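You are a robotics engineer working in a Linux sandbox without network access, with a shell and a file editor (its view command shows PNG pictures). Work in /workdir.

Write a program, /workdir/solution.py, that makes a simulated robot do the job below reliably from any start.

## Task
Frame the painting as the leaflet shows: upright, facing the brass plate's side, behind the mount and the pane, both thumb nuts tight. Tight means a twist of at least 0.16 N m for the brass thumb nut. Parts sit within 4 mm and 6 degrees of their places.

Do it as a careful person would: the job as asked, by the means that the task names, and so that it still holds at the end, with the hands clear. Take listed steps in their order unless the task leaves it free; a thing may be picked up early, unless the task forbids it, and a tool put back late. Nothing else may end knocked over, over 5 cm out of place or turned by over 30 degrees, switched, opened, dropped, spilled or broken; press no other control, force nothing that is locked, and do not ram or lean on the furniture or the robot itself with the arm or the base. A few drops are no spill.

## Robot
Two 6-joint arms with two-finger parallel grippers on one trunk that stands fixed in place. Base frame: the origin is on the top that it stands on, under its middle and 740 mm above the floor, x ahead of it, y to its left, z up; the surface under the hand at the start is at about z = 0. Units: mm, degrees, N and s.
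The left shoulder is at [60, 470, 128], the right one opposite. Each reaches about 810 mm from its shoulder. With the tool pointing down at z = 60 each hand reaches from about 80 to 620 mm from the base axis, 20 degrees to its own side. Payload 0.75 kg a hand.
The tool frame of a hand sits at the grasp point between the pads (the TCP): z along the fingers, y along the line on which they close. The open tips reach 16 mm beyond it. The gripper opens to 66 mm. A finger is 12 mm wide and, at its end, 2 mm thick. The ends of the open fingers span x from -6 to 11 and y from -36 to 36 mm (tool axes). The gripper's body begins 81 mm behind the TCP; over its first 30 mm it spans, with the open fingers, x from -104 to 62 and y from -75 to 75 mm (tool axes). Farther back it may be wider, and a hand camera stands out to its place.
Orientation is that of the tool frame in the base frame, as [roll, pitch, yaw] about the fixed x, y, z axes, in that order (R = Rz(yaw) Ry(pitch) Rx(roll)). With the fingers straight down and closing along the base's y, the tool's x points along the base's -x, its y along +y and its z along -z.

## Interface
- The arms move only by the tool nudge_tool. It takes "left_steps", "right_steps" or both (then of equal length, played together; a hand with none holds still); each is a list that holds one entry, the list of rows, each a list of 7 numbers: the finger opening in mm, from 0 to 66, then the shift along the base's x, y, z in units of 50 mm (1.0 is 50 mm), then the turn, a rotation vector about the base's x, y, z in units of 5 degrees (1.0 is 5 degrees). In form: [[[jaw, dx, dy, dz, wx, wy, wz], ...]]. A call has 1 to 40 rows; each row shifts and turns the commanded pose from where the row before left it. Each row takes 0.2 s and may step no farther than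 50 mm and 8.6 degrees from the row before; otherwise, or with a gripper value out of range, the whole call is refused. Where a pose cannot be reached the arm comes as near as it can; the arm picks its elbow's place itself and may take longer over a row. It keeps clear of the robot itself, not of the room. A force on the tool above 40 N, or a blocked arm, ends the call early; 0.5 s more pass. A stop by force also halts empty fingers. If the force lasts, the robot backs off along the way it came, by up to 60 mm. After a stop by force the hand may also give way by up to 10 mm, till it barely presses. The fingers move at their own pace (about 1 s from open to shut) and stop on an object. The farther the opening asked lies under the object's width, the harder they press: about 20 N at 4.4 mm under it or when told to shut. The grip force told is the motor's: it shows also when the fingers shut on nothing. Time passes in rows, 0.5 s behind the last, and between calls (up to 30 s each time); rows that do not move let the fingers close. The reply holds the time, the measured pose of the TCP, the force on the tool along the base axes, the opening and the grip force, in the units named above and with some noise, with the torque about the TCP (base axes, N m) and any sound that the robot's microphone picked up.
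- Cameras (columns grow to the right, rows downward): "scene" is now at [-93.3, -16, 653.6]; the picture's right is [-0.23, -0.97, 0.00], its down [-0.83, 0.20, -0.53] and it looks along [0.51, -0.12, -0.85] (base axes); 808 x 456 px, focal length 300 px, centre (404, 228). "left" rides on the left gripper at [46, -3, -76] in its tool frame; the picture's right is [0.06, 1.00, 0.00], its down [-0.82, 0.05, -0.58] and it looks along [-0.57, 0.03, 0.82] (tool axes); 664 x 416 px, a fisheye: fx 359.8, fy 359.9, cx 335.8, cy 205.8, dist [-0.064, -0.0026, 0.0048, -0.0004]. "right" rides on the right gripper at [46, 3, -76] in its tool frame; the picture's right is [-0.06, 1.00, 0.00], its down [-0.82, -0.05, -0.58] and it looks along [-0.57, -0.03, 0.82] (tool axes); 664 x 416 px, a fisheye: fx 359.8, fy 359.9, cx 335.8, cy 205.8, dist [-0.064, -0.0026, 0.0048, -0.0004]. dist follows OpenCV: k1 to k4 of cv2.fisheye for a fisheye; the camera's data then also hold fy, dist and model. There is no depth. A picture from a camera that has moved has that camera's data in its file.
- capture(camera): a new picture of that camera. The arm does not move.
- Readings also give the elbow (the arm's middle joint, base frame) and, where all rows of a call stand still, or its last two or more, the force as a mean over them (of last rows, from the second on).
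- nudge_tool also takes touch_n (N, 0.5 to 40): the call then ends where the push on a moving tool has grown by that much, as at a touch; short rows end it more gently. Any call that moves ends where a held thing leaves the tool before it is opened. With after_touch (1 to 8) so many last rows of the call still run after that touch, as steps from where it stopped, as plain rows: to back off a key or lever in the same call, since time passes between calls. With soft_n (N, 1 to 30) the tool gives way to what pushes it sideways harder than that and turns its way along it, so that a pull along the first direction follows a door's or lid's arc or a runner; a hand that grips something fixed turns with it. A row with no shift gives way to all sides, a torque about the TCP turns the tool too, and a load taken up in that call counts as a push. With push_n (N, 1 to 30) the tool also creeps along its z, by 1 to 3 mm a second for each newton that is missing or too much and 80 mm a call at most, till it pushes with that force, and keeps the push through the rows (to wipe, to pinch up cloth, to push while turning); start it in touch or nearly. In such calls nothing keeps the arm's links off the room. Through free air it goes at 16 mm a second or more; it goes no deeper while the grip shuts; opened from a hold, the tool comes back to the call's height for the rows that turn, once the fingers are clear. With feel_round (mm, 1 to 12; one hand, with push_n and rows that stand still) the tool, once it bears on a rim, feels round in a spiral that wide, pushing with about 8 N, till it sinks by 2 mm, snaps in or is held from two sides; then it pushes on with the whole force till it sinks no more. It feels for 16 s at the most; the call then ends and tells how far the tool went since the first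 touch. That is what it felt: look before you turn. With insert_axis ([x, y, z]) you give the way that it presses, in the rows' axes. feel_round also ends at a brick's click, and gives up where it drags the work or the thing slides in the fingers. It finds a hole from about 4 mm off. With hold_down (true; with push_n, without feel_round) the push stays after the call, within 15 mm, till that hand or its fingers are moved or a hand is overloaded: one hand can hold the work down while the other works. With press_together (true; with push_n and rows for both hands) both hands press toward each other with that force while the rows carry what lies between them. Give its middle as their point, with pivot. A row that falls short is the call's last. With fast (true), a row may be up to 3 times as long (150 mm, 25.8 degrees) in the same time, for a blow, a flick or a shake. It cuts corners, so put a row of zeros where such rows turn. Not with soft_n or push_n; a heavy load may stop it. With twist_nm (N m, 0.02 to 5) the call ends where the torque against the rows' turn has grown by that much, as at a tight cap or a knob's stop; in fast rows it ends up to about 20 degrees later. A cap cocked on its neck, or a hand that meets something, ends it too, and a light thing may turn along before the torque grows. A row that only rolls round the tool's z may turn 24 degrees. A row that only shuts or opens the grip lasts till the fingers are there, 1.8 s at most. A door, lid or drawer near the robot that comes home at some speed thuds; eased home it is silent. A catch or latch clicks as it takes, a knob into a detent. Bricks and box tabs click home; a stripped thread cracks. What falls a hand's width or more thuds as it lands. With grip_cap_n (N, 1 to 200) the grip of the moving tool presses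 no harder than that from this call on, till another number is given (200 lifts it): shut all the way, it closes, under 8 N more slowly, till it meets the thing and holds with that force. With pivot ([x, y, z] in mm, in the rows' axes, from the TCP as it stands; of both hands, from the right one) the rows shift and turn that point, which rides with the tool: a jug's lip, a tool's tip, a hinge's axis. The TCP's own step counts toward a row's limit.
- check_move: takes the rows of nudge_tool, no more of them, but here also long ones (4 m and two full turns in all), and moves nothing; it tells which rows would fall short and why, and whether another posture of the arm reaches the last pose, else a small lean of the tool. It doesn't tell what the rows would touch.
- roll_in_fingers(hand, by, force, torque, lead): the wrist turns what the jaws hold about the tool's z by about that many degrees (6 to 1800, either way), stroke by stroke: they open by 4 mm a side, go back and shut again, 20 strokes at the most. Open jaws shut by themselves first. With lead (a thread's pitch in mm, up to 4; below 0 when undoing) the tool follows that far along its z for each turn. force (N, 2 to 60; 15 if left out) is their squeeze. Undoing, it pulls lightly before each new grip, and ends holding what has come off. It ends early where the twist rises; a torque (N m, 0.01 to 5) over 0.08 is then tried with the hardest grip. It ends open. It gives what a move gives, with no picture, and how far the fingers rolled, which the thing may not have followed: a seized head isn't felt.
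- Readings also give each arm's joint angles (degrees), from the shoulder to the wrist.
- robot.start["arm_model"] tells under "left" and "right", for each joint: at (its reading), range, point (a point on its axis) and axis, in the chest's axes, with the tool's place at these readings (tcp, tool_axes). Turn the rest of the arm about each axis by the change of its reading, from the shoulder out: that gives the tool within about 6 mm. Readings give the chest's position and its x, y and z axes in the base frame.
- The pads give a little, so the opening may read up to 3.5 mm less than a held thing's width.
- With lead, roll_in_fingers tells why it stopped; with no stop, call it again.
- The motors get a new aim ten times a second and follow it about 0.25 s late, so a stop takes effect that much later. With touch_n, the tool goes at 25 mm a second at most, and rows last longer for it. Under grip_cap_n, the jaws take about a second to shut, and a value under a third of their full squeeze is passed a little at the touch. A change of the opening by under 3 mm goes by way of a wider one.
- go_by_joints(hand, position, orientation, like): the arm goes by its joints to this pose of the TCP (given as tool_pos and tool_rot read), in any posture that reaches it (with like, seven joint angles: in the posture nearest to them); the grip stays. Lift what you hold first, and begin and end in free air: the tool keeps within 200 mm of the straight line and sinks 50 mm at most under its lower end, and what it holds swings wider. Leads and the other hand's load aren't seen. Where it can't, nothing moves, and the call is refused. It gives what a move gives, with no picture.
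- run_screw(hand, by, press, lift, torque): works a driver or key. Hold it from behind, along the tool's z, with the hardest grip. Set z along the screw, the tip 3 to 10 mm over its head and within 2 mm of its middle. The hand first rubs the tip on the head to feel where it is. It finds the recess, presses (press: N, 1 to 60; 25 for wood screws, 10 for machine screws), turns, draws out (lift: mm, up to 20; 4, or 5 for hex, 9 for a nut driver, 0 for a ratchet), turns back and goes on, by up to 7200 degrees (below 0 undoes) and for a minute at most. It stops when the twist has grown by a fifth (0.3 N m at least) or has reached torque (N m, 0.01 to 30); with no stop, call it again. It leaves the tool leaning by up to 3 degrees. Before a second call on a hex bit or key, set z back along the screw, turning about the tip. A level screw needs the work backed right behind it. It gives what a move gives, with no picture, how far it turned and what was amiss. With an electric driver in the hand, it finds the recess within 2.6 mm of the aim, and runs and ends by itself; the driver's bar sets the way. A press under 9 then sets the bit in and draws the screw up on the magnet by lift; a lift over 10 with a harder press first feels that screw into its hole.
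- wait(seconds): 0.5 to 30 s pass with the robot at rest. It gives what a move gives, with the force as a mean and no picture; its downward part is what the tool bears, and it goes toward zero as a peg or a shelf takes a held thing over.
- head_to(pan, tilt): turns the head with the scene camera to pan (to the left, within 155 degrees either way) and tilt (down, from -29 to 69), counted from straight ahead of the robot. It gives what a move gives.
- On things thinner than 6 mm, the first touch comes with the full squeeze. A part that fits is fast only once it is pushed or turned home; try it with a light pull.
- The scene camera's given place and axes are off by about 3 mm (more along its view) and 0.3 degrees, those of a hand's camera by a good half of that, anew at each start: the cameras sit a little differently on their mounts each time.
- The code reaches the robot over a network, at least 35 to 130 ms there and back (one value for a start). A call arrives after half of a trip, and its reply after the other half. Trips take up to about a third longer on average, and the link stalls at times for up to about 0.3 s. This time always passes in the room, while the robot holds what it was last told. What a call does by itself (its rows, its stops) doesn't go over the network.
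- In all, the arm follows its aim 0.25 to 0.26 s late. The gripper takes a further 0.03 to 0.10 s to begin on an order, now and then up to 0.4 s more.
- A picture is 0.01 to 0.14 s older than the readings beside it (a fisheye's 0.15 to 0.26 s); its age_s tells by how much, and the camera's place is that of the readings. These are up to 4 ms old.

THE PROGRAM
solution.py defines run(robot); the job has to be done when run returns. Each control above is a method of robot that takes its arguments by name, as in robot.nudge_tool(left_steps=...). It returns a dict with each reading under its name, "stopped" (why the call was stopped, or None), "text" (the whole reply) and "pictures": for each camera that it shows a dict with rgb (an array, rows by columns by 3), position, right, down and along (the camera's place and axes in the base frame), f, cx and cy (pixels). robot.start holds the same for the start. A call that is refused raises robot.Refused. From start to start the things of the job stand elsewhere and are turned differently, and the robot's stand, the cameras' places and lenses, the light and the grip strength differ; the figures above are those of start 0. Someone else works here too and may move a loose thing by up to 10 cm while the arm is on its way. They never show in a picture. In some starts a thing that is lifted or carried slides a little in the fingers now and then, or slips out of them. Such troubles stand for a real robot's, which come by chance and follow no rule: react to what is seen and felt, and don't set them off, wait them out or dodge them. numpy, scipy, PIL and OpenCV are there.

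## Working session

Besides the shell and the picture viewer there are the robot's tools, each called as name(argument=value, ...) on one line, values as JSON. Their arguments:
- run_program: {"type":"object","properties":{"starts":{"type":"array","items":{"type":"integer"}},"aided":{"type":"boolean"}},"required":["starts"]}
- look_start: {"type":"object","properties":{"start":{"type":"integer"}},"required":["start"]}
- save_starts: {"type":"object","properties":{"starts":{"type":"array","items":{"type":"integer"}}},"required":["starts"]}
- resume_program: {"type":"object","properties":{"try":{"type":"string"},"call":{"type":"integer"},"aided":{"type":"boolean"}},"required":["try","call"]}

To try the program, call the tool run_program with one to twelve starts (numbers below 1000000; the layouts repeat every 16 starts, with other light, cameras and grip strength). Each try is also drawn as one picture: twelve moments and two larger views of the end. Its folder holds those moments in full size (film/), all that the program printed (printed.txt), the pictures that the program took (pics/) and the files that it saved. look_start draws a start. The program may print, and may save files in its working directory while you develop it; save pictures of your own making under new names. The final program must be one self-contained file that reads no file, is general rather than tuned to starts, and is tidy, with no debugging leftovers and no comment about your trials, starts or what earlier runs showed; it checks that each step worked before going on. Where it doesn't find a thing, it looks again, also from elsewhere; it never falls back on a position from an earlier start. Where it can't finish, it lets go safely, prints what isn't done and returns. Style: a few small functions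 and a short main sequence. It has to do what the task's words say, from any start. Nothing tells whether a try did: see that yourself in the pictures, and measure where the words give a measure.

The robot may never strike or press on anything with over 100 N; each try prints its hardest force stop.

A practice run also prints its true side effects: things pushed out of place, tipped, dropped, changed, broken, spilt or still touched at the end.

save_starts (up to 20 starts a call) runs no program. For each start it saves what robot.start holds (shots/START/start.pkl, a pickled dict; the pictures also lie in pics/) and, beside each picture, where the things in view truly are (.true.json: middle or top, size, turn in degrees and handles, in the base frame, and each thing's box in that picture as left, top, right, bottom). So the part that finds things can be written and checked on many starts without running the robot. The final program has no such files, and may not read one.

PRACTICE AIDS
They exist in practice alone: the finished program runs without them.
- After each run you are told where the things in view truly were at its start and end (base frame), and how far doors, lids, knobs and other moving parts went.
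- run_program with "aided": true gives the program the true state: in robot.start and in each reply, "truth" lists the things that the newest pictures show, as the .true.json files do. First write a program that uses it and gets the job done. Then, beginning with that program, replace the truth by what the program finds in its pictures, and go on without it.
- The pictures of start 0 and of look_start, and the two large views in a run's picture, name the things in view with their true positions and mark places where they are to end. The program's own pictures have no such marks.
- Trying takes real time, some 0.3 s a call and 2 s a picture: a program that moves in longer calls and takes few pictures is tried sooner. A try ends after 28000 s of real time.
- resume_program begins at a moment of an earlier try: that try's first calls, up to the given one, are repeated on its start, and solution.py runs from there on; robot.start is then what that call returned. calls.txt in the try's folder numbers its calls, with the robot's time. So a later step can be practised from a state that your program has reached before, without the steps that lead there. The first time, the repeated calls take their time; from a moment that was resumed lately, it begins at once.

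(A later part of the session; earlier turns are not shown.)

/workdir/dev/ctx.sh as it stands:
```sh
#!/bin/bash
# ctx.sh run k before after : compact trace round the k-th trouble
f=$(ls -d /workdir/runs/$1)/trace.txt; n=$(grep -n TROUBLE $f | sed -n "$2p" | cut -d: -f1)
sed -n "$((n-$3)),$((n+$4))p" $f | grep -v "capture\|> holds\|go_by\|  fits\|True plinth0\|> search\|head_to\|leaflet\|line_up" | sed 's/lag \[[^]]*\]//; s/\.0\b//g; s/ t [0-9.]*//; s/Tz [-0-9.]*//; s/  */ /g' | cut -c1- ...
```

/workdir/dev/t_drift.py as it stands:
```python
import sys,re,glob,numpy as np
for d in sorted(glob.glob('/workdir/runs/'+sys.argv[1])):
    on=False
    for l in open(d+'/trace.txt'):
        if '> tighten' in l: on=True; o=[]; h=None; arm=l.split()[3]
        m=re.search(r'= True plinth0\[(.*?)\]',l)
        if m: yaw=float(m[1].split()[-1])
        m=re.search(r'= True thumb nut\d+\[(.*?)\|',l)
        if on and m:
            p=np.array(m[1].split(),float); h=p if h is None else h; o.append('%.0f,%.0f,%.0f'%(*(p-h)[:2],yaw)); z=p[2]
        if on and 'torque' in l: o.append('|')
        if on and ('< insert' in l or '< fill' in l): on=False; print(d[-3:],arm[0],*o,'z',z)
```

```bash
cd /workdir && dev/build.sh && cat src/e_motion.py src/f_job.py
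```

```text
1985 solution.py
# ---------------------------------------------------------------- getting about

BACK_OFF = 55.0  # from this far behind a grip the hand looks at a thing and comes in
HAND_CORNERS = skin(HAND_BODY, 200)
SHOULDER_AXIS = grid([0], [0], range(-120, 60, 15))


def body_gap(q, opening):
    """About how much nearer to its own shoulder the robot would let the hand come."""
    return Boxes([(links(q)[2], hand_boxes(opening))]).distance(SHOULDER_AXIS) - 92


class Room:
    """The free space round an arm."""

    def __init__(self, world, arm, without=()):
        self.arm = arm
        things = world.known(without)
        self.loads = [(inverse(arm.pose()) @ thing.pose(), thing.shape.hull) for thing in things if thing.parent is arm]
        self.points = np.vstack([apply(thing.pose(), thing.shape.skin) for thing in things if thing.parent is not arm]
                                + [apply(pose, skin(boxes, 45)) for pose, boxes in world.body(arm)])
        self.high = self.points[self.points[:, 2] > 150]

    def clearance(self, q, opening=66):
        *limbs, (tool, hand) = self.arm.bulk(q, opening)
        laden = Boxes([(tool, hand)] + [(tool @ pose, hull) for pose, hull in self.loads])
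        near = self.points[norm(self.points - tool[:3, 3], axis=1) < 280]
        return min(laden.distance(near), laden.lowest() + 8, apply(tool, HAND_CORNERS)[:, 2].min(),
                   Boxes(limbs).distance(self.high), 2 * body_gap(q, opening))


def raised(arm, q, height, pull):
    """The joints with the tool lifted to the height, drawn in by the pull and as much more as it takes."""
    pose = arm.pose(q)
    pose[2, 3] = max(pose[2, 3], height)
    outward = turn("z", q[0])[:3, 0]
    pull = np.clip((apply(pose, (0, 0, -HAND)) - arm.shoulder[:3, 3]) @ outward - 190, 0, pull)
    for more in range(0, 300, 10):
        q = arm.solve(shift(*-(pull + more) * outward) @ pose)
        if q[2] > JOINT_LOW[2]:
            break
    return np.clip(q, JOINT_LOW, JOINT_HIGH)


def travel(world, arm, pose):
    """Go to the pose through free air, over whatever stands in the way."""
    arm.regain_step()
    room, start, goal = Room(world, arm), arm.joints(), arm.solve(pose)
    if leeway(goal) < -4:
        raise Trouble(f"the {arm.name} arm does not reach")
    opening = max(arm.jaw, arm.opening())
    ends = [(arm.pose(q)[:3, 3], 0.7 * room.clearance(q, opening)) for q in (start, goal)]

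    def shortfall(way):
        steps = [q for a, b in zip([start] + way, way) for q in np.linspace(a, b, 2 + int(abs(b - a).max() / 3))]
        return max(min([32] + [free + 0.2 * norm(arm.pose(q)[:3, 3] - at) for at, free in ends])
                   - room.clearance(q, opening) for q in steps)

    def over(height, pull):
        return [raised(arm, q, height - drop, pull * (drop == 0))
                for q, drop in ((start, 140), (start, 70), (start, 0), (goal, 0), (goal, 70), (goal, 140))]

    options = []
    for height, pull in ((0, 0), (110, 0), (180, 0), (250, 0), (310, 0), (310, 100), (360, 0), (360, 130), (330, 300)):
        way = over(height, pull) + [goal]
        options.append((shortfall(way), way))
        if options[-1][0] <= 0:
            break
    worst, way = min(options, key=first_item)
    if worst > 18:
        raise Trouble(f"the {arm.name} arm has no free way")
    arm.drive(way)
    arm.regain_step()


def tuck(world, arm):
    """Put the arm where it is in nobody's way."""
    pose = arm.shoulder @ turn("z", 5 * arm.side) @ shift(200, 0, 175) @ DOWN
    if norm((pose - arm.pose())[:3, 3]) > 40:
        travel(world, arm, pose)


def clear_view(world):
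    """Before anything is known: draw both arms up, in and aside."""
    for arm in world.arms:
        arm.regain_step()
        arm.jaw, q = 66, arm.joints()
        arm.drive([raised(arm, q, 290, 0), raised(arm, q, 305, 500)])
        tuck(world, arm)


def go_and_face(world, arm, target, stances):
    """Point the hand's camera at the target from the first stance that is free and within reach."""
    room = Room(world, arm)
    for stance in stances:
        pose = arm.viewpoint(target, *stance)
        q = arm.solve(pose)
        if leeway(q) > 3 and room.clearance(q) > 45:
            arm.jaw = 66
            travel(world, arm, pose)
            return True
    return False


def calibrate(world, arm):
    """Learn the errors of an arm and its camera from its fingers and from views of the plinth."""
    seen = 0
    for number, (tilt, roll) in enumerate(((10, 0), (35, -70), (5, 80), (45, 10), (20, 40), (20, -40))):
        stances = [(distance, tilt + more, roll) for distance in (290, 340) for more in (0, 10, 20, 30)]
        if seen == 4 or not go_and_face(world, arm, apply(world.plinth.pose(), (0, 0, 45)), stances):
            continue
        if number == 0:
            fingers = Thing("fingers", fingers_shape(arm.opening()), world.belief)
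            fingers.put(arm.pose(), (0.4, 0.3, 0.7, 0.3, 0.3, 0.3), arm, arm.pose())
            world.observe(View(world.link.picture(arm.name), arm), fingers)
        view = arm.view()
        fit = world.fit(view, world.plinth)
        if fit.quality > 0.6:
            world.accept(view, world.plinth, fit)
            seen += 1
    if seen < 3:
        raise Trouble(f"the {arm.name} hand's camera does not find the plinth")


def look_around(world, found):
    """Survey the table with the head's camera, and from ever more places with the hands', until found()."""
    for arm in world.arms:
        tuck(world, arm)
    for pan, tilt in ((0, 55), (-20, 62), (20, 62), (0, 55)):
        world.link.call("head_to", pan=pan, tilt=tilt)
        world.survey(world.head)
        if pan == 0 and found():
            return True
    stances = [(distance, tilt, roll) for roll in (0, 90, -90) for distance in (380, 440) for tilt in (-15, 0, 20)]
    for arm, ys in zip(world.arms[::-1], ((-420, -220, -30), (30, 220, 420))):
        for y, x in product(ys, (190, 400)):
            if not found() and go_and_face(world, arm, np.array([x, y, 0]), stances):
                world.survey(arm)
        tuck(world, arm)
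    return found()


def look_at_fallen(world, thing):
    """See how a thing lies that may have fallen: from above or, if it may have flipped, from three sides."""
    arm, flips, votes = world.arms[int(thing.middle()[1] < 0)], thing.shape.flips, Counter()
    yaw, distances = yaw_of(thing.shape.resting(thing.pose())[0]), (260, 300, 350)
    if thing in world.nuts:
        yaw, distances = arm.bearing(thing.middle()), (175, 220, 270)
    rounds = [product((250, 310), (0, 20), (0, 90, -90))]
    if flips:
        rounds = [product(distances, (25, 12, 0), [0], np.add(swing, (0, 20, -20))) for swing in (55, -55, 0)]
    for stances in rounds:
        if go_and_face(world, arm, thing.middle(), stances):
            view, = world.look([arm], thing)
            if not (flips and world.identify(view, thing, votes, yaw)):
                world.search(view, thing)
    thing.strayed = not is_upright(thing.pose())
    tuck(world, arm)


# ---------------------------------------------------------------- choosing an arm and a grip

def feasible(options, most=None):
    """The first so many options whose cost, their first item, is finite; the cheapest comes first."""
    return sorted(islice((option for option in options if option[0] < np.inf), most), key=first_item)


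def comes_from_above(tool):
    """Whether the fingers close level at the pose, and the hand's body stays off the table."""
    return tool[2, 2] < 0.1 and abs(tool[2, 1]) < 0.2 and apply(tool, HAND_CORNERS)[:, 2].min() > 8


class Planner:
    """Chooses how a thing is to be taken, and a place to set it down if one grip does not serve."""

    def __init__(self, world, thing):
        self.world, self.thing = world, thing
        self.rooms = {arm: Room(world, arm, [thing]) for arm in world.arms}
        grips = [grip for grip in thing.shape.grips if comes_from_above(thing.pose() @ grip.pose)]
        self.ways = list(product(world.arms, grips))

    def cost(self, arm, grip, pose, rise=35, back=BACK_OFF, with_room=True):
        """The cost of holding the thing at the pose, of lifting it from there and of backing off."""
        tool = pose @ grip.pose
        if not comes_from_above(tool):
            return np.inf
        joints = []
        for place in (shift(z=rise) @ tool, tool, tool @ shift(z=-back)):
            joints.append(arm.solve(place))
            if leeway(joints[-1]) < 1:
                return np.inf
        strain = 5 / (min(map(leeway, joints)) + 2) + max(55 - joints[1][2], 0) / 25 + (lean(tool) / 50) ** 2
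        free = 30
        if with_room:
            free = min(self.rooms[arm].clearance(q, grip.opening) for q in joints)
            strain += max(25 - min(body_gap(q, grip.opening) for q in joints[1:]), 0) / 10
        return grip.cost / 2 + strain + (10 / free) ** 2 if free > 1.5 else np.inf

    def options(self, poses, *moves):
        """For each way to hold the thing: its cost at the best of the poses, the arm, the grip, the pose's number."""
        found = []
        for arm, grip in self.ways:
            rough = feasible((self.cost(arm, grip, pose, *moves, with_room=False), k) for k, pose in enumerate(poses))
            found += feasible(((self.cost(arm, grip, poses[k], *moves), arm, grip, k) for _, k in rough), 12)[:1]
        return feasible(found)

    def options_at(self, seat):
        """The options for letting the thing into the seat. A nut can be turned only with the tool upright."""
        low, most = min(seat.entry, 30), 1 if self.thing in self.world.nuts else 40
        found = self.options([shift(z=low) @ pose for pose in seat.poses()], seat.hover - low, 15)
        return [option for option in found if lean(option[2].pose) < most]

    def free_places(self, rest):
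        """Poses on the table where the thing would rest well clear of all else."""
        points = np.vstack([room.points for room in self.rooms.values()])[::3] * (1, 1, 0)
        spots = grid(range(130, 460, 40), range(-340, 261, 40))
        poses = [shift(x, y) @ turn("z", yaw) @ rest for x, y in spots for yaw in range(0, 360, 30)
                 if norm(points[:, :2] - (x, y), axis=1).min() > 55]
        return [pose for pose in poses if Boxes([(pose, self.thing.shape.hull)]).distance(points) > 35]

    def choose(self, seat):
        """Returns the cost, the arm, the grip, and either the number of the seat's pose or a pose on the table."""
        pose, rests = self.thing.pose(), self.thing.shape.rests
        takes = self.options([pose])
        if is_upright(pose):
            gives = self.options_at(seat)
        else:  # one grip turns it by a quarter at the most, about the line on which the fingers close
            at_once = lean(pose) > 75 and any(abs(grip.pose[2, 1]) < 0.1 for _, _, grip, _ in takes)
            places = self.free_places(rests[0] if at_once else rests[1])[::5]
            gives = [(cost, arm, grip, places[number]) for cost, arm, grip, number in self.options(places)]
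        plans = [(a + b, arm, grip, goal) for a, arm, grip, _ in takes for b, other_arm, other_grip, goal in gives
                 if arm is other_arm and grip is other_grip]
        if takes and gives and min(map(first_item, plans), default=np.inf) > takes[0][0] + gives[0][0] + 4:
            plans += self.by_way_of_the_table(takes, gives)
        return min(plans, key=first_item, default=(np.inf, None, None, None))

    def by_way_of_the_table(self, takes, gives):
        def plan(place, with_room):
            first, second = [min(((cost + self.cost(arm, grip, place, with_room=with_room), arm, grip)
                                  for cost, arm, grip, _ in ends), key=first_item) for ends in (takes[:6], gives[:6])]
            return 2.5 + first[0] + second[0], first[1], first[2], place

        _, rest = self.thing.shape.resting(self.thing.pose())
        rough = feasible(plan(place, False) for place in self.free_places(rest))
        return feasible((plan(place, True) for *_, place in rough), 25)


# ---------------------------------------------------------------- handling a part

SLIDE = (4, 0.1, 4, 0.2, 5, 0.2)  # how a part may slide between the pads, in tool axes
CREEP = (0.25, 0.05, 0.25, 0.15, 0.3, 0.15)
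SETTLED = (1, 1, 5, 1, 1, 3)
ON_ROD = (0.3, 0.3, 1, 0.1, 0.1, 0.1)
STANDOFF, BITE = 8.0, 7.0  # a part is lined up so far above its guides, and first let in by so much
SNUG, TIGHT = 0.1, 0.18  # N m


class Seat:
    """A place on a base, the parts that may fill it, and how far above it they enter their guides."""

    def __init__(self, name, parts, base, place, entry, turns=(0,), outward=0.0):
        self.name, self.parts, self.base, self.place, self.entry = name, parts, base, place, entry
        self.turns, self.outward = turns, outward
        self.hover = entry + min(22, entry + 3)
        self.done = False

    def poses(self):
        return [self.base.pose() @ self.place() @ turn("z", angle) for angle in self.turns]

    def gaps(self, thing):
        """For each of the poses, how far the thing's lower end is beside its place there, and above it."""
        tips = thing.shape.tips
        gaps = [apply(thing.pose(), tips) - apply(pose, tips) for pose in self.poses()]
        return [(norm(gap[:, :2], axis=1).max(), gap[:, 2].max()) for gap in gaps]

    def gap(self, thing):
        return min(self.gaps(thing))

    def holds(self, thing):
        aside, height = self.gap(thing)
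        return aside < 3.8 and -6 < height < 2.6 and lean(thing.pose()) < 4

    def has(self, thing):
        return thing.parent is self.base and self.gap(thing)[0] < 30

    def free_parts(self):
        """The part that is at this seat already, or else the loose ones that stand, or else the fallen ones."""
        known = [part for part in self.parts if part.known]
        loose = [part for part in known if part.parent is not self.base]
        return list(filter(self.has, known)) or [part for part in loose if is_upright(part.pose())] or loose


def in_hand(thing, sigma):
    if thing.shape.dome is not None:
        sigma = np.minimum(sigma, (9, 9, 9, 0.2, 0.2, 0.2))
    return spread(thing.pose(), sigma, thing.parent.pose() @ shift(*PAD))


def tool_for(thing, pose):
    """The tool's pose at which the held thing has the pose."""
    return pose @ inverse(thing.pose()) @ thing.parent.pose()


def tips_of(thing):
    return apply(inverse(thing.parent.pose()) @ thing.pose(), thing.shape.tips)


def is_held(thing):
    return max(thing.grip.width - 4.5, 0.4) < thing.parent.opening() < thing.grip.width + 2


def watch(world, thing, cameras):
    """See how the thing lies in the fingers."""
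    if not is_held(thing):
        raise Trouble(f"the fingers do not hold the {thing.name}")
    world.belief.blur(thing.part, in_hand(thing, CREEP))
    if not (world.track(world.look(cameras, thing), thing, in_hand(thing, SLIDE))
            or world.track(world.look({*cameras, world.head}, thing), thing, 9 * in_hand(thing, SLIDE))):
        raise Trouble(f"the {thing.name} is not seen in the fingers")


def inspect(world, arm, thing, closely):
    """See with the hand's camera that the thing is still there, and how exactly it stands."""
    before, views = thing.pose(), world.look([arm, world.head] if thing.parent else [arm], thing)
    if thing.parent:
        seen = world.track(views, thing.parent, spread(thing.parent.pose(), SHOVED))
        world.track(views, thing, spread(before, IN_GUIDES, before))
    elif closely and thing.shape.bores and is_upright(before):
        seen = world.identify(views[0], thing) or world.search(views[0], thing)
    else:
        seen = world.confirm(views, thing)
    if not seen and not thing.parent:
        thing.forget()
    if not seen or abs(untwist(inverse(before) @ thing.pose())).max() > 25:
        raise Trouble(f"the {thing.name} is not where it was")


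def pick(world, arm, thing, grip, rise):
    arm.jaw = 66
    travel(world, arm, thing.pose() @ grip.pose @ shift(z=-BACK_OFF))
    inspect(world, arm, thing, True)
    arm.jaw = grip.opening
    arm.glide(thing.pose() @ grip.pose @ shift(z=-34), 10)
    inspect(world, arm, thing, False)
    arm.glide(thing.pose() @ grip.pose @ shift(z=-1))
    arm.settle(thing.pose() @ grip.pose, [PAD], 1)
    if arm.miss(thing.pose() @ grip.pose, [PAD]) > 4:
        raise Trouble(f"the {arm.name} hand does not get to the {thing.name}")
    arm.set_jaw(0)
    x, _, z, _, pitch, _ = untwist(inverse(arm.pose()) @ thing.pose() @ grip.pose)
    held = arm.pose() @ twist((x, 0, z, 0, pitch, 0)) @ inverse(grip.pose)
    thing.put(held, (0.8, 0.4, 0.8, 0.7, 1, 0.7), arm, arm.pose() @ shift(*PAD))
    thing.grip = grip
    if is_held(thing):
        arm.glide(shift(z=rise) @ arm.pose())
    watch(world, thing, [arm, world.head])


def let_go(arm, opening):
    """Open the fingers and draw them back, straight as far as the arm reaches."""
    arm.set_jaw(opening)
    backs = [arm.pose() @ shift(z=-back) for back in (42, 34, 28, 22, 16)]
    arm.glide(next((pose for pose in backs if leeway(arm.solve(pose)) > -3), backs[-1]), 8)


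def put_down(world, thing, place):
    arm = thing.parent
    travel(world, arm, tool_for(thing, shift(z=35) @ place))
    watch(world, thing, [arm, world.head])
    arm.glide(tool_for(thing, shift(z=6) @ place))
    arm.settle(tool_for(thing, shift(z=5) @ place), tips_of(thing), 1.5)
    arm.glide(tool_for(thing, shift(z=-1) @ thing.on_table()))
    thing.put(thing.on_table(), (2, 2, 0.3, 0.1, 0.1, 3))
    let_go(arm, thing.grip.opening)


def post_watcher(world, arm, seat):
    """Bring the other hand's camera to where it sees the part enter."""
    other, = [each for each in world.arms if each is not arm]
    target = apply(seat.poses()[0], (0, 0, seat.entry + 10))
    facing = yaw_of(seat.base.pose()) - other.bearing(target)
    stances = [(distance, tilt, 0, facing - other.side * aside)
               for distance in (290, 330, 380) for aside in (35, 50, 20, 65) for tilt in (36, 46)]
    return [other] if go_and_face(world, other, target, stances) else [world.head]


def line_up(world, thing, mouth, cameras):
    """Hold the thing just above mouth(), and see that it is there."""
    arm = thing.parent

    def aim():
        return arm.pose(arm.swung(arm.solve(tool_for(thing, mouth())), -STANDOFF))

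    arm.glide(aim())
    for _ in range(4):
        arm.settle(aim(), tips_of(thing), 1)
        watch(world, thing, cameras)
        if not world.frame_seen:
            raise Trouble("the frame is not where it was")
        if arm.miss(aim(), tips_of(thing)) < 1.3:
            return


def enter(world, thing, seat, above, cameras):
    """Let the held thing's lower end into its guides; lift it and aim again where it lands on them."""
    arm = thing.parent
    stretch = 0.3 if thing in world.sheets else 0.9  # by so much it gets away from the shoulder on its way down
    lead = -stretch * turn("z", arm.joints()[0])[:2, 0]
    for _ in range(8):
        line_up(world, thing, lambda: shift(*lead) @ above(seat.entry), cameras)
        for _ in range(3):
            if seat.gap(thing)[1] > seat.entry - 3.2:
                arm.drive([arm.swung(arm.joints(), seat.gap(thing)[1] - seat.entry + BITE)], 3)
        watch(world, thing, cameras)
        aside, height = seat.gap(thing)
        if aside < 4 and height < seat.entry - 2.6:
            return
        lead += np.clip((above(0) - thing.pose())[:2, 3] / 4, -0.6, 0.6)
        arm.drive([arm.swung(arm.joints(), -14)], 5)
        watch(world, thing, cameras)
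    raise Trouble(f"the {thing.name} does not enter")


def lower(world, thing, seat, above, cameras):
    """Slide the thing down its guides, as far as the fingers have room."""
    behind = thing in world.sheets[1:] and seat.base is world.plinth
    for height in np.linspace(seat.entry - BITE, 11 if behind else 1, 2 + int(seat.entry / 36))[1:]:
        thing.parent.glide(tool_for(thing, above(height) @ shift(seat.outward)))
        watch(world, thing, cameras)
        if seat.gap(thing)[1] > height + 7:
            raise Trouble(f"the {thing.name} sticks in its guides")


def insert(world, thing, seat, number):
    arm = thing.parent

    def above(height):
        return shift(z=height) @ seat.poses()[number]

    travel(world, arm, tool_for(thing, above(seat.hover)))
    cameras = post_watcher(world, arm, seat) + [arm]
    watch(world, thing, cameras)
    enter(world, thing, seat, above, cameras)
    if thing in world.nuts:
        tighten(world, arm, thing, seat, cameras)
    else:
        lower(world, thing, seat, above, cameras[:1])
        thing.put(above(0) @ shift(seat.outward / 2), IN_GUIDES, seat.base)
    leave(world, arm, thing, seat, cameras)


def is_seen(world, thing, cameras):
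    return world.track(world.look(cameras, thing), thing, spread(thing.pose(), SETTLED))


def leave(world, arm, thing, seat, cameras):
    """Let go of the thing and see whether it sits in its seat."""
    let_go(arm, 7 if thing in world.sheets else thing.grip.opening)
    seat.done = is_seen(world, thing, cameras) and seat.holds(thing)


def look_again(world, thing, seat):
    """See from both sides whether a part sits in its seat after all, and forget it if it is not there."""
    seen = False
    for arm, other in (world.arms, world.arms[::-1]):
        seen |= is_seen(world, thing, post_watcher(world, arm, seat) + [world.head])
        tuck(world, other)
    seat.done = seen and seat.holds(thing) and thing not in world.nuts
    if not seen:
        thing.forget()


def over_nut(arm, nut, height):
    """The tool upright on the nut's axis, with the pads so far above its middle."""
    pose = level(arm.pose()) @ turn("x", 180)
    pose[:3, 3] = apply(nut.pose(), (0, 0, NUT_HEIGHT / 2 + PAD[2] + height))
    return pose


def grip_nut_afresh(world, arm, nut, cameras):
    """Open, lift the fingers off the rail, wind the wrist back and shut on the nut again."""
    arm.send(arm.rows_to(arm.at_ease(), 10))
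    arm.set_jaw(44)
    arm.glide(over_nut(arm, nut, 9))
    arm.regain_step()
    arm.roll(-150 - arm.command[5], 23)
    world.belief.blur(world.plinth.part, spread(world.plinth.pose(), NUDGED) / 16)
    world.belief.blur(nut.part, np.diag([0, 0, 0.5, 0, 0, 0]))
    views = world.look(cameras, nut)
    if not (world.frame_seen and world.track(views, nut, spread(nut.pose(), (1, 1, 2, 0, 0, 0)))):
        if world.frame_seen and not has_its_colours(views[-1], nut):
            nut.forget()
        raise Trouble("the thumb nut is not seen on its rod")
    arm.settle(over_nut(arm, nut, 0.5), [PAD * (0, 0, 1)], 0.75)
    arm.set_jaw(0)


def tighten(world, arm, nut, seat, cameras):
    """Run the nut down in long strokes; once it bears on the rail, turn it slowly up to the torque, twice."""
    nut.put(shift(z=max(seat.gap(nut)[1], 0)) @ seat.poses()[0], ON_ROD, seat.base)
    home, stops = nut.pose()[:2, 3], 0
    for _ in range(20):
        grip_nut_afresh(world, arm, nut, cameras)
        if stops and seat.holds(nut):
            stopped = arm.roll(56, 1.5, twist_nm=TIGHT)
        else:
            keep_in_place = np.clip(home - nut.pose()[:2, 3], -3, 3)
            stopped = arm.roll(146 - arm.command[5], 8, (*keep_in_place, -0.8), twist_nm=SNUG)
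        stops = stops + 1 if stopped and seat.holds(nut) else 0
        if stops == 3:
            arm.roll(8, 1.5)  # a stop takes the wrist back a little
            return
    raise Trouble("the thumb nut does not get tight")


def go_on_with_nut(world, nut, seat):
    """Tighten a nut that is on its rod already."""
    for _, arm, grip, number in Planner(world, nut).options_at(seat)[:1]:
        arm.jaw = grip.opening
        travel(world, arm, shift(z=seat.entry + 24) @ seat.poses()[number] @ grip.pose)
        cameras = post_watcher(world, arm, seat) + [arm]
        tighten(world, arm, nut, seat, cameras)
        leave(world, arm, nut, seat, cameras)


def carry(world, seat):
    """Take a part and bring it to the seat, or to a place on the table from where it can be brought there."""
    plans = [(*Planner(world, part).choose(seat), part) for part in seat.free_parts()]
    cost, arm, grip, where, thing = min(plans, key=first_item)
    if cost == np.inf:
        raise Trouble(f"no arm can bring the {thing.name} to its place")
    grip.cost += 1  # this stays if the grip leads to trouble
    pick(world, arm, thing, grip, way_out(thing, seat))
    if np.ndim(where):
        put_down(world, thing, where)
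    else:
        insert(world, thing, seat, where)
    grip.cost -= 1


def way_out(thing, seat):
    """How far the thing has to rise to come free."""
    aside, height = seat.gap(thing)
    return max(seat.hover - height, 0) if aside < 30 else 35


def set_aside(world, thing):
    """Put a held sheet back into its slot, and anything else on a free place on the table."""
    if thing in world.sheets:
        return insert(world, thing, Seat("slot", [thing], world.block, lambda: world.slots[thing], 30 - SLOT_FLOOR), 0)
    planner, grip = Planner(world, thing), copy(thing.grip)
    planner.ways, grip.pose = [(thing.parent, grip)], tool_for(thing, np.eye(4))
    for rest in thing.shape.rests:
        places = planner.free_places(rest)
        for *_, number in planner.options(places):
            return put_down(world, thing, places[number])
    raise Trouble("the table has no free place")


def lose(world, thing, seat):
    """The thing has left the fingers: expect it in the guides below it, if there are any."""
    gaps = seat.gaps(thing)
    if min(gaps)[0] < 5:
        thing.put(seat.poses()[gaps.index(min(gaps))], IN_GUIDES, seat.base)
    elif thing in world.sheets:
        thing.put(world.block.pose() @ world.slots[thing], IN_GUIDES, world.block)
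    else:
        thing.forget()


def free_hands(world, seat):
    """After a mishap: set aside what is still held, and let go of all else."""
    for arm, thing in product(world.arms, world.things):
        if thing.parent is arm and is_held(thing):
            arm.glide(shift(z=way_out(thing, seat)) @ arm.pose())
            tuck(world, world.arms[arm is world.arms[0]])
            watch(world, thing, [arm, world.head])
            set_aside(world, thing)
        elif thing.parent is arm:
            lose(world, thing, seat)
    for arm in world.arms:
        if arm.jaw == 0:
            let_go(arm, arm.opening() + 12)


def fill(world, seat):
    """One go at getting a part into the seat. Tells whether it sits there."""
    free_hands(world, seat)
    if not look_around(world, lambda: world.plinth.known and seat.free_parts()):
        raise Missing("the part is not to be found")
    for part in seat.free_parts():
        if seat.has(part):
            look_again(world, part, seat)
        elif not is_upright(part.pose()) or part.strayed and part.shape.flips:
            look_at_fallen(world, part)
    for part in seat.free_parts()[:1]:
        if part in world.nuts and seat.has(part):
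            go_on_with_nut(world, part, seat)
        elif not seat.done:
            carry(world, seat)
    return seat.done


# ---------------------------------------------------------------- the job

def between_sides(world, groove):
    """The place on the plinth of a sheet that runs in the same groove of both sides, as they stand."""
    back = inverse(world.plinth.pose())
    places = sorted((back @ side.pose() for side in world.sides), key=lambda place: place[1, 3])
    right, left = [apply(place, (-8.5, s * groove * GROOVE_PITCH, SIDE_HEIGHT)) for place, s in zip(places, (1, -1))]
    x, y, _ = left - right
    return shift(*(left + right)[:2] / 2, BED) @ turn("z", degrees(atan2(-x, y)))


def seats(world):
    """The leaflet's steps, in its order."""
    def fixed(y, z, yaw=0):
        return lambda: shift(0, y, z) @ turn("z", yaw)

    plinth, ends, top = world.plinth, (("right", -1), ("left", 1)), BED + SIDE_HEIGHT
    roof = top - LIP + RAIL_HEIGHT
    return ([Seat(f"{name} side", world.sides, plinth, fixed(s * ROD_Y, BED, s * 90), ROD_TOP - BED, outward=1.2)
             for name, s in ends]
            + [Seat(sheet.name, [sheet], plinth, partial(between_sides, world, groove), SIDE_HEIGHT)
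               for sheet, groove in zip(world.sheets, (1, 0, -1))]
            + [Seat("top rail", [world.rail], plinth, fixed(0, top - LIP), ROD_TOP - top, (0, 180))]
            + [Seat(f"{name} thumb nut", world.nuts, plinth, fixed(s * ROD_Y, roof), ROD_TOP - roof, range(0, 360, 60))
               for name, s in ends])


def get_ready(world):
    if not world.plinth.known:
        clear_view(world)
    if not look_around(world, lambda: world.plinth.known):
        raise Missing("the plinth is not to be found")
    for arm in world.arms:
        calibrate(world, arm)
        tuck(world, arm)
    return True


def stand_clear(world, seat):
    free_hands(world, seat)
    for arm in world.arms:
        tuck(world, arm)
    return True


def persist(tries, name, step, *arguments):
    """Repeat the step till it tells that it is done."""
    for _ in range(tries):
        try:
            if step(*arguments):
                return True
        except Trouble as trouble:
            print(f"{name}: {trouble}")
            if isinstance(trouble, Missing):
                break
    return False


def run(robot):
    world = World(robot)
    steps = seats(world)
    seat = steps[0]
    if persist(3, "getting ready", get_ready, world):
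        for seat in steps:
            if not persist(12, seat.name, fill, world, seat):
                break
    persist(3, "standing clear", stand_clear, world, seat)
    undone = [seat.name for seat in steps if not seat.done]
    print(f"Not done: {', '.join(undone)}." if undone else "The painting is framed.")
```

run_program(starts=[238,239,240,241,242,243,244,245,246,247,248,249], aided=true)

```text
start 238: the program ran to its end; ended at 1268 s after 676 calls; force stops 0; side effects: none; picture: runs/030_start238/film.png
truly, at the start (base frame, mm): grooved frame side middle [173.0, -84.0, 52.0], turned -5.0 degrees; grooved frame side middle [180.0, -235.0, 52.0], turned 56.0 degrees; wheat field painting middle [164.0, 305.0, 65.0], turned -98.0 degrees; cream window mount middle [273.0, 289.0, 65.0], turned -98.0 degrees; clear pane middle [219.0, 297.0, 65.0], turned -98.0 degrees; frame top rail middle [299.0, -253.0, 11.0], turned 71.0 degrees; brass thumb nut middle [147.0, -367.0, 11.0], turned -129.0 degrees; brass thumb nut middle [357.0, -404.0, 11.0], turned -93.0 degrees; slotted block middle [219.0, 297.0, 15.0], turned -98.0 degrees; slate plinth middle [280.0, 0.0, 83.0], turned -90.0 degrees; leaflet middle [498.0, -391.0, 133.0], turned -91.0 degrees
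truly, at the end (base frame, mm): grooved frame side middle [282.0, 84.0, 88.0], turned 90.0 degrees; grooved frame side middle [281.0, -83.0, 88.0], turned -91.0 degrees; wheat field painting middle [291.0, 1.0, 87.0], turned -90.0 degrees; cream window mount middle [281.0, -1.0, 87.0], turned -90.0 degrees; clear pane middle [272.0, 1.0, 87.0], turned -90.0 degrees; frame top rail middle [282.0, 0.0, 145.0], turned 90.0 degrees; brass thumb nut middle [282.0, 86.0, 166.0], turned -157.0 degrees; brass thumb nut middle [281.0, -86.0, 166.0], turned -123.0 degrees; leaflet middle [498.0, -391.0, 133.0], turned -91.0 degrees; slotted block middle [219.0, 297.0, 15.0], turned -98.0 degrees
left side: the side is not where it was
The painting is framed.
calls 676 cpu 122 troubles 1

start 239: the program ran to its end; ended at 1193 s after 649 calls; force stops 0; side effects: none; picture: runs/030_start239/film.png
truly, at the start (base frame, mm): grooved frame side middle [233.0, -210.0, 52.0], turned 99.0 degrees; grooved frame side middle [155.0, -297.0, 52.0], turned 8.0 degrees; wheat field painting middle [98.0, 265.0, 65.0], turned -83.0 degrees; cream window mount middle [207.0, 278.0, 65.0], turned -83.0 degrees; clear pane middle [153.0, 271.0, 65.0], turned -83.0 degrees; frame top rail middle [339.0, -258.0, 11.0], turned -103.0 degrees; brass thumb nut middle [192.0, -373.0, 11.0], turned -59.0 degrees; brass thumb nut middle [293.0, -501.0, 11.0], turned -4.0 degrees; slate plinth middle [280.0, 0.0, 83.0], turned -90.0 degrees; slotted block middle [153.0, 271.0, 15.0], turned -83.0 degrees; leaflet middle [547.0, -361.0, 133.0], turned -93.0 degrees
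truly, at the end (base frame, mm): grooved frame side middle [279.0, 82.0, 88.0], turned 91.0 degrees; grooved frame side middle [279.0, -83.0, 88.0], turned -90.0 degrees; wheat field painting middle [288.0, -1.0, 87.0], turned -90.0 degrees; cream window mount middle [279.0, -1.0, 87.0], turned -90.0 degrees; clear pane middle [270.0, 0.0, 87.0], turned -90.0 degrees; frame top rail middle [279.0, 0.0, 145.0], turned -90.0 degrees; brass thumb nut middle [279.0, 85.0, 166.0], turned -158.0 degrees; brass thumb nut middle [279.0, -87.0, 166.0], turned 141.0 degrees; slotted block middle [153.0, 271.0, 15.0], turned -83.0 degrees; leaflet middle [547.0, -361.0, 133.0], turned -93.0 degrees
The painting is framed.
calls 649 cpu 105 troubles 0

start 240: the program ran to its end; ended at 1204 s after 626 calls; force stops 0; side effects: none; picture: runs/030_start240/film.png
truly, at the start (base frame, mm): grooved frame side middle [234.0, -77.0, 52.0], turned 4.0 degrees; grooved frame side middle [134.0, -86.0, 52.0], turned 125.0 degrees; wheat field painting middle [362.0, 295.0, 65.0], turned -112.0 degrees; cream window mount middle [464.0, 254.0, 65.0], turned -112.0 degrees; clear pane middle [413.0, 274.0, 65.0], turned -112.0 degrees; frame top rail middle [257.0, -374.0, 11.0], turned -5.0 degrees; brass thumb nut middle [165.0, -209.0, 11.0], turned -72.0 degrees; brass thumb nut middle [366.0, -454.0, 11.0], turned 168.0 degrees; slotted block middle [413.0, 274.0, 15.0], turned -112.0 degrees; slate plinth middle [330.0, 50.0, 83.0], turned -90.0 degrees; leaflet middle [597.0, -237.0, 133.0], turned -98.0 degrees
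truly, at the end (base frame, mm): grooved frame side middle [330.0, 130.0, 88.0], turned 93.0 degrees; grooved frame side middle [337.0, -35.0, 88.0], turned -87.0 degrees; wheat field painting middle [343.0, 49.0, 87.0], turned -87.0 degrees; cream window mount middle [334.0, 48.0, 87.0], turned -87.0 degrees; clear pane middle [324.0, 48.0, 87.0], turned -87.0 degrees; frame top rail middle [334.0, 47.0, 145.0], turned -88.0 degrees; brass thumb nut middle [330.0, 133.0, 166.0], turned 19.0 degrees; brass thumb nut middle [338.0, -39.0, 166.0], turned -8.0 degrees; slotted block middle [413.0, 274.0, 15.0], turned -112.0 degrees
The painting is framed.
calls 626 cpu 109 troubles 0

start 241: the program ran to its end; ended at 1235 s after 640 calls; force stops 0; side effects: none; picture: runs/030_start241/film.png
truly, at the start (base frame, mm): grooved frame side middle [160.0, -70.0, 52.0], turned 175.0 degrees; grooved frame side middle [278.0, -171.0, 52.0], turned 43.0 degrees; wheat field painting middle [266.0, 307.0, 65.0], turned -67.0 degrees; cream window mount middle [367.0, 350.0, 65.0], turned -67.0 degrees; clear pane middle [317.0, 329.0, 65.0], turned -67.0 degrees; frame top rail middle [179.0, 80.0, 11.0], turned -105.0 degrees; brass thumb nut middle [275.0, -288.0, 11.0], turned -116.0 degrees; brass thumb nut middle [360.0, -423.0, 11.0], turned -131.0 degrees; slotted block middle [317.0, 329.0, 15.0], turned -67.0 degrees; slate plinth middle [330.0, 100.0, 83.0], turned -90.0 degrees; leaflet middle [546.0, -280.0, 133.0], turned -106.0 degrees
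truly, at the end (base frame, mm): grooved frame side middle [328.0, 180.0, 88.0], turned 90.0 degrees; grooved frame side middle [323.0, 15.0, 88.0], turned -94.0 degrees; wheat field painting middle [335.0, 98.0, 87.0], turned -92.0 degrees; cream window mount middle [326.0, 98.0, 87.0], turned -92.0 degrees; clear pane middle [316.0, 98.0, 87.0], turned -92.0 degrees; frame top rail middle [326.0, 98.0, 145.0], turned -92.0 degrees; brass thumb nut middle [329.0, 183.0, 166.0], turned -158.0 degrees; brass thumb nut middle [323.0, 11.0, 166.0], turned 27.0 degrees; slotted block middle [317.0, 329.0, 15.0], turned -67.0 degrees; leaflet middle [546.0, -280.0, 133.0], turned -106.0 degrees
The painting is framed.
calls 640 cpu 130 troubles 0

start 242: the program ran to its end; ended at 1235 s after 610 calls; force stops 0; side effects: none; picture: runs/030_start242/film.png
truly, at the start (base frame, mm): grooved frame side middle [284.0, -225.0, 52.0], turned 1.0 degrees; grooved frame side middle [300.0, -342.0, 52.0], turned 12.0 degrees; wheat field painting middle [230.0, 229.0, 65.0], turned -53.0 degrees; cream window mount middle [318.0, 295.0, 65.0], turned -53.0 degrees; clear pane middle [274.0, 262.0, 65.0], turned -53.0 degrees; frame top rail middle [390.0, -292.0, 11.0], turned -76.0 degrees; brass thumb nut middle [182.0, -265.0, 11.0], turned -16.0 degrees; brass thumb nut middle [234.0, -396.0, 11.0], turned -86.0 degrees; slate plinth middle [330.0, -50.0, 83.0], turned -90.0 degrees; slotted block middle [274.0, 262.0, 15.0], turned -53.0 degrees; leaflet middle [603.0, -388.0, 133.0], turned -95.0 degrees
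truly, at the end (base frame, mm): grooved frame side middle [331.0, 34.0, 88.0], turned 91.0 degrees; grooved frame side middle [330.0, -131.0, 88.0], turned -92.0 degrees; wheat field painting middle [340.0, -50.0, 87.0], turned -90.0 degrees; cream window mount middle [331.0, -48.0, 87.0], turned -90.0 degrees; clear pane middle [321.0, -49.0, 87.0], turned -90.0 degrees; frame top rail middle [330.0, -49.0, 145.0], turned -90.0 degrees; brass thumb nut middle [330.0, -135.0, 166.0], turned 31.0 degrees; brass thumb nut middle [331.0, 37.0, 166.0], turned 137.0 degrees; slotted block middle [274.0, 262.0, 15.0], turned -53.0 degrees; leaflet middle [603.0, -388.0, 133.0], turned -95.0 degrees
left side: the side is not where it was
The painting is framed.
calls 610 cpu 113 troubles 1

start 243: the program ran to its end; ended at 1241 s after 617 calls; force stops 0; side effects: none; picture: runs/030_start243/film.png
truly, at the start (base frame, mm): grooved frame side middle [203.0, -187.0, 52.0], turned 155.0 degrees; grooved frame side middle [126.0, -151.0, 52.0], turned 17.0 degrees; wheat field painting middle [167.0, 294.0, 65.0], turned -121.0 degrees; cream window mount middle [261.0, 237.0, 65.0], turned -121.0 degrees; clear pane middle [214.0, 265.0, 65.0], turned -121.0 degrees; frame top rail middle [346.0, -315.0, 11.0], turned 105.0 degrees; brass thumb nut middle [201.0, -321.0, 11.0], turned -80.0 degrees; brass thumb nut middle [191.0, -397.0, 11.0], turned 104.0 degrees; leaflet middle [525.0, -235.0, 133.0], turned -89.0 degrees; slate plinth middle [280.0, 0.0, 83.0], turned -90.0 degrees; slotted block middle [214.0, 265.0, 15.0], turned -121.0 degrees
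truly, at the end (base frame, mm): grooved frame side middle [281.0, -81.0, 88.0], turned -92.0 degrees; grooved frame side middle [283.0, 83.0, 88.0], turned 91.0 degrees; wheat field painting middle [291.0, 1.0, 87.0], turned -91.0 degrees; cream window mount middle [282.0, 1.0, 87.0], turned -91.0 degrees; clear pane middle [272.0, 1.0, 87.0], turned -91.0 degrees; frame top rail middle [282.0, 1.0, 145.0], turned -91.0 degrees; brass thumb nut middle [281.0, -85.0, 166.0], turned -33.0 degrees; brass thumb nut middle [283.0, 87.0, 166.0], turned 23.0 degrees; slotted block middle [214.0, 265.0, 15.0], turned -121.0 degrees; leaflet middle [525.0, -235.0, 133.0], turned -89.0 degrees
right thumb nut: the thumb nut is not where it was
right thumb nut: the right hand does not get to the thumb nut
The painting is framed.
calls 616 cpu 129 troubles 3

start 244: the program ran to its end; ended at 1376 s after 692 calls; force stops 0; side effects: none; picture: runs/030_start244/film.png
truly, at the start (base frame, mm): grooved frame side middle [334.0, -135.0, 52.0], turned 27.0 degrees; grooved frame side middle [294.0, -72.0, 52.0], turned 1.0 degrees; wheat field painting middle [412.0, 351.0, 65.0], turned -97.0 degrees; cream window mount middle [521.0, 337.0, 65.0], turned -97.0 degrees; clear pane middle [466.0, 344.0, 65.0], turned -97.0 degrees; frame top rail middle [388.0, -320.0, 11.0], turned -57.0 degrees; brass thumb nut middle [387.0, -130.0, 11.0], turned -38.0 degrees; brass thumb nut middle [212.0, -339.0, 11.0], turned 173.0 degrees; slate plinth middle [330.0, 100.0, 83.0], turned -90.0 degrees; slotted block middle [466.0, 344.0, 15.0], turned -97.0 degrees; leaflet middle [589.0, -239.0, 133.0], turned -89.0 degrees
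truly, at the end (base frame, mm): grooved frame side middle [323.0, 180.0, 88.0], turned 91.0 degrees; grooved frame side middle [323.0, 15.0, 88.0], turned -90.0 degrees; wheat field painting middle [333.0, 98.0, 87.0], turned -90.0 degrees; cream window mount middle [323.0, 97.0, 87.0], turned -90.0 degrees; clear pane middle [314.0, 98.0, 87.0], turned -90.0 degrees; frame top rail middle [323.0, 97.0, 145.0], turned 90.0 degrees; brass thumb nut middle [323.0, 11.0, 166.0], turned -175.0 degrees; brass thumb nut middle [323.0, 183.0, 166.0], turned 127.0 degrees; slotted block middle [466.0, 344.0, 15.0], turned -97.0 degrees
right side: the side is not where it was
The painting is framed.
calls 692 cpu 127 troubles 1

start 245: the program ran to its end; ended at 1162 s after 583 calls; force stops 0; side effects: none; picture: runs/030_start245/film.png
truly, at the start (base frame, mm): grooved frame side middle [196.0, -71.0, 52.0], turned -19.0 degrees; grooved frame side middle [118.0, -69.0, 52.0], turned 17.0 degrees; wheat field painting middle [209.0, 314.0, 65.0], turned -83.0 degrees; cream window mount middle [318.0, 326.0, 65.0], turned -83.0 degrees; clear pane middle [264.0, 320.0, 65.0], turned -83.0 degrees; frame top rail middle [394.0, -237.0, 11.0], turned 90.0 degrees; brass thumb nut middle [335.0, -177.0, 11.0], turned 82.0 degrees; brass thumb nut middle [331.0, -315.0, 11.0], turned 78.0 degrees; slate plinth middle [330.0, 100.0, 83.0], turned -90.0 degrees; slotted block middle [264.0, 320.0, 15.0], turned -83.0 degrees; leaflet middle [584.0, -268.0, 133.0], turned -78.0 degrees
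truly, at the end (base frame, mm): grooved frame side middle [332.0, 15.0, 88.0], turned -90.0 degrees; grooved frame side middle [330.0, 179.0, 88.0], turned 91.0 degrees; wheat field painting middle [341.0, 98.0, 87.0], turned -89.0 degrees; cream window mount middle [332.0, 97.0, 87.0], turned -89.0 degrees; clear pane middle [321.0, 97.0, 87.0], turned -89.0 degrees; frame top rail middle [331.0, 97.0, 145.0], turned 91.0 degrees; brass thumb nut middle [332.0, 11.0, 166.0], turned -60.0 degrees; brass thumb nut middle [330.0, 183.0, 166.0], turned 122.0 degrees; slotted block middle [264.0, 320.0, 15.0], turned -83.0 degrees; leaflet middle [584.0, -268.0, 133.0], turned -78.0 degrees
The painting is framed.
calls 583 cpu 118 troubles 0

start 246: the program ran to its end; ended at 1220 s after 616 calls; force stops 0; side effects: none; picture: runs/030_start246/film.png
truly, at the start (base frame, mm): grooved frame side middle [167.0, 50.0, 52.0], turned -55.0 degrees; grooved frame side middle [142.0, -76.0, 52.0], turned 122.0 degrees; wheat field painting middle [340.0, 364.0, 65.0], turned -93.0 degrees; cream window mount middle [450.0, 357.0, 65.0], turned -93.0 degrees; clear pane middle [395.0, 360.0, 65.0], turned -93.0 degrees; frame top rail middle [369.0, -136.0, 11.0], turned 80.0 degrees; brass thumb nut middle [325.0, -276.0, 11.0], turned 31.0 degrees; brass thumb nut middle [215.0, -340.0, 11.0], turned -113.0 degrees; slate plinth middle [280.0, 100.0, 83.0], turned -90.0 degrees; slotted block middle [395.0, 360.0, 15.0], turned -93.0 degrees; leaflet middle [566.0, -252.0, 133.0], turned -89.0 degrees
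truly, at the end (base frame, mm): grooved frame side middle [281.0, 1.0, 88.0], turned -91.0 degrees; grooved frame side middle [281.0, 166.0, 88.0], turned 89.0 degrees; wheat field painting middle [291.0, 83.0, 87.0], turned -90.0 degrees; cream window mount middle [281.0, 84.0, 87.0], turned -90.0 degrees; clear pane middle [271.0, 85.0, 87.0], turned -90.0 degrees; frame top rail middle [281.0, 83.0, 145.0], turned 90.0 degrees; brass thumb nut middle [281.0, -3.0, 166.0], turned 35.0 degrees; brass thumb nut middle [281.0, 169.0, 166.0], turned 46.0 degrees; slotted block middle [395.0, 360.0, 15.0], turned -93.0 degrees; leaflet middle [566.0, -252.0, 133.0], turned -89.0 degrees
The painting is framed.
calls 616 cpu 105 troubles 0

start 247: the program ran to its end; ended at 1305 s after 666 calls; force stops 0; side effects: none; picture: runs/030_start247/film.png
truly, at the start (base frame, mm): grooved frame side middle [163.0, 14.0, 52.0], turned 157.0 degrees; grooved frame side middle [223.0, -68.0, 52.0], turned 23.0 degrees; wheat field painting middle [321.0, 421.0, 65.0], turned -101.0 degrees; cream window mount middle [428.0, 400.0, 65.0], turned -101.0 degrees; clear pane middle [375.0, 410.0, 65.0], turned -101.0 degrees; frame top rail middle [345.0, -182.0, 11.0], turned 91.0 degrees; brass thumb nut middle [242.0, -122.0, 11.0], turned 2.0 degrees; brass thumb nut middle [350.0, -417.0, 11.0], turned 135.0 degrees; slotted block middle [375.0, 410.0, 15.0], turned -101.0 degrees; leaflet middle [522.0, -128.0, 133.0], turned -87.0 degrees; slate plinth middle [330.0, 100.0, 83.0], turned -90.0 degrees
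truly, at the end (base frame, mm): grooved frame side middle [325.0, 12.0, 88.0], turned -92.0 degrees; grooved frame side middle [331.0, 177.0, 88.0], turned 87.0 degrees; wheat field painting middle [337.0, 95.0, 87.0], turned -92.0 degrees; cream window mount middle [328.0, 95.0, 87.0], turned -92.0 degrees; clear pane middle [318.0, 96.0, 87.0], turned -92.0 degrees; frame top rail middle [328.0, 93.0, 145.0], turned -92.0 degrees; brass thumb nut middle [325.0, 8.0, 166.0], turned -162.0 degrees; brass thumb nut middle [331.0, 180.0, 166.0], turned 114.0 degrees; slotted block middle [375.0, 410.0, 15.0], turned -101.0 degrees
top rail: the top rail is not where it was
The painting is framed.
calls 666 cpu 139 troubles 1

start 248: the program ran to its end; ended at 1163 s after 617 calls; force stops 0; side effects: none; picture: runs/030_start248/film.png
truly, at the start (base frame, mm): grooved frame side middle [95.0, -146.0, 52.0], turned -94.0 degrees; grooved frame side middle [226.0, -182.0, 52.0], turned -17.0 degrees; wheat field painting middle [216.0, 282.0, 65.0], turned -125.0 degrees; cream window mount middle [306.0, 218.0, 65.0], turned -125.0 degrees; clear pane middle [261.0, 250.0, 65.0], turned -125.0 degrees; frame top rail middle [326.0, -267.0, 11.0], turned 80.0 degrees; brass thumb nut middle [151.0, -272.0, 11.0], turned -101.0 degrees; brass thumb nut middle [215.0, -471.0, 11.0], turned 107.0 degrees; slate plinth middle [280.0, 0.0, 83.0], turned -90.0 degrees; slotted block middle [261.0, 250.0, 15.0], turned -125.0 degrees; leaflet middle [518.0, -255.0, 133.0], turned -84.0 degrees
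truly, at the end (base frame, mm): grooved frame side middle [279.0, -83.0, 88.0], turned -90.0 degrees; grooved frame side middle [280.0, 82.0, 88.0], turned 91.0 degrees; wheat field painting middle [289.0, 1.0, 87.0], turned -90.0 degrees; cream window mount middle [279.0, 0.0, 87.0], turned -90.0 degrees; clear pane middle [270.0, -1.0, 87.0], turned -90.0 degrees; frame top rail middle [280.0, -1.0, 145.0], turned 90.0 degrees; brass thumb nut middle [279.0, -86.0, 166.0], turned -137.0 degrees; brass thumb nut middle [280.0, 86.0, 166.0], turned -43.0 degrees; slotted block middle [260.0, 251.0, 15.0], turned -125.0 degrees; leaflet middle [518.0, -255.0, 133.0], turned -84.0 degrees
The painting is framed.
calls 617 cpu 109 troubles 0

start 249: the program ran to its end; ended at 1192 s after 604 calls; force stops 0; side effects: none; picture: runs/030_start249/film.png
truly, at the start (base frame, mm): grooved frame side middle [236.0, -163.0, 52.0], turned 16.0 degrees; grooved frame side middle [195.0, -264.0, 52.0], turned -116.0 degrees; wheat field painting middle [115.0, 247.0, 65.0], turned -67.0 degrees; cream window mount middle [216.0, 290.0, 65.0], turned -67.0 degrees; clear pane middle [165.0, 268.0, 65.0], turned -67.0 degrees; frame top rail middle [103.0, -135.0, 11.0], turned -90.0 degrees; brass thumb nut middle [170.0, -368.0, 11.0], turned -31.0 degrees; brass thumb nut middle [298.0, -417.0, 11.0], turned 143.0 degrees; slate plinth middle [280.0, 0.0, 83.0], turned -90.0 degrees; leaflet middle [451.0, -372.0, 133.0], turned -87.0 degrees; slotted block middle [165.0, 268.0, 15.0], turned -67.0 degrees
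truly, at the end (base frame, mm): grooved frame side middle [281.0, 83.0, 88.0], turned 94.0 degrees; grooved frame side middle [288.0, -82.0, 88.0], turned -89.0 degrees; wheat field painting middle [294.0, 2.0, 87.0], turned -88.0 degrees; cream window mount middle [285.0, 0.0, 87.0], turned -88.0 degrees; clear pane middle [275.0, 0.0, 87.0], turned -88.0 degrees; frame top rail middle [285.0, 1.0, 145.0], turned -88.0 degrees; brass thumb nut middle [281.0, 87.0, 166.0], turned -63.0 degrees; brass thumb nut middle [288.0, -85.0, 166.0], turned -180.0 degrees; leaflet middle [451.0, -372.0, 133.0], turned -87.0 degrees; slotted block middle [165.0, 268.0, 15.0], turned -67.0 degrees
The painting is framed.
calls 604 cpu 113 troubles 0
```

```bash
cd /workdir && python3 dev/t_enter.py 'runs/030_*' | tail -20; python3 dev/t_drift.py 'runs/030_*' | tail -14; cat runs/030_start243/printed.txt; dev/ctx.sh runs/030_start243 2 14 6 | cut -c1-220
```

```text
right thumb nut: the thumb nut is not where it was
right thumb nut: the right hand does not get to the thumb nut
The painting is framed.
calls 616 cpu 129 troubles 3ls: cannot access '/workdir/runs/runs/030_start243': No such file or directory
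grep: /trace.txt: No such file or directory
sed: invalid option -- '1'
Usage: sed [OPTION]... {script-only-if-no-other-script} [input-file]...

  -n, --quiet, --silent
                 suppress automatic printing of pattern space
      --debug
                 annotate program execution
  -e script, --expression=script
                 add the script to the commands to be executed
  -f script-file, --file=script-file
                 add the contents of script-file to the commands to be executed
  --follow-symlinks
                 follow symlinks when processing in place
  -i[SUFFIX], --in-place[=SUFFIX]
                 edit files in place (makes backup if SUFFIX supplied)
  -l N, --line-length=N
                 specify the desired line-wrap length for the 'l' command
  --posix
                 disable all GNU extensions.
  -E, -r, --regexp-extended
                 use extended regular expressions in the script
                 (for portability use POSIX -E).
  -s, --separate
                 consider files as separate rather than as a single,
                 continuous long stream.
      --sandbox
                 operate in sandbox mode (disable e/r/w commands).
  -u, --unbuffered
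                 load minimal amounts of data from the input files and flush
                 the output buffers more often
  -z, --null-data
                 separate lines by NUL characters
      --help     display this help and exit
      --version  output version information and exit

If no -e, --expression, -f, or --file option is given, then the first
non-option argument is taken as the sed script to interpret.  All
remaining arguments are names of input files; if no input files are
specified, then the standard input is read.

GNU sed home page: <https://www.gnu.org/software/sed/>.
General help using GNU software: <https://www.gnu.org/gethelp/>.
```

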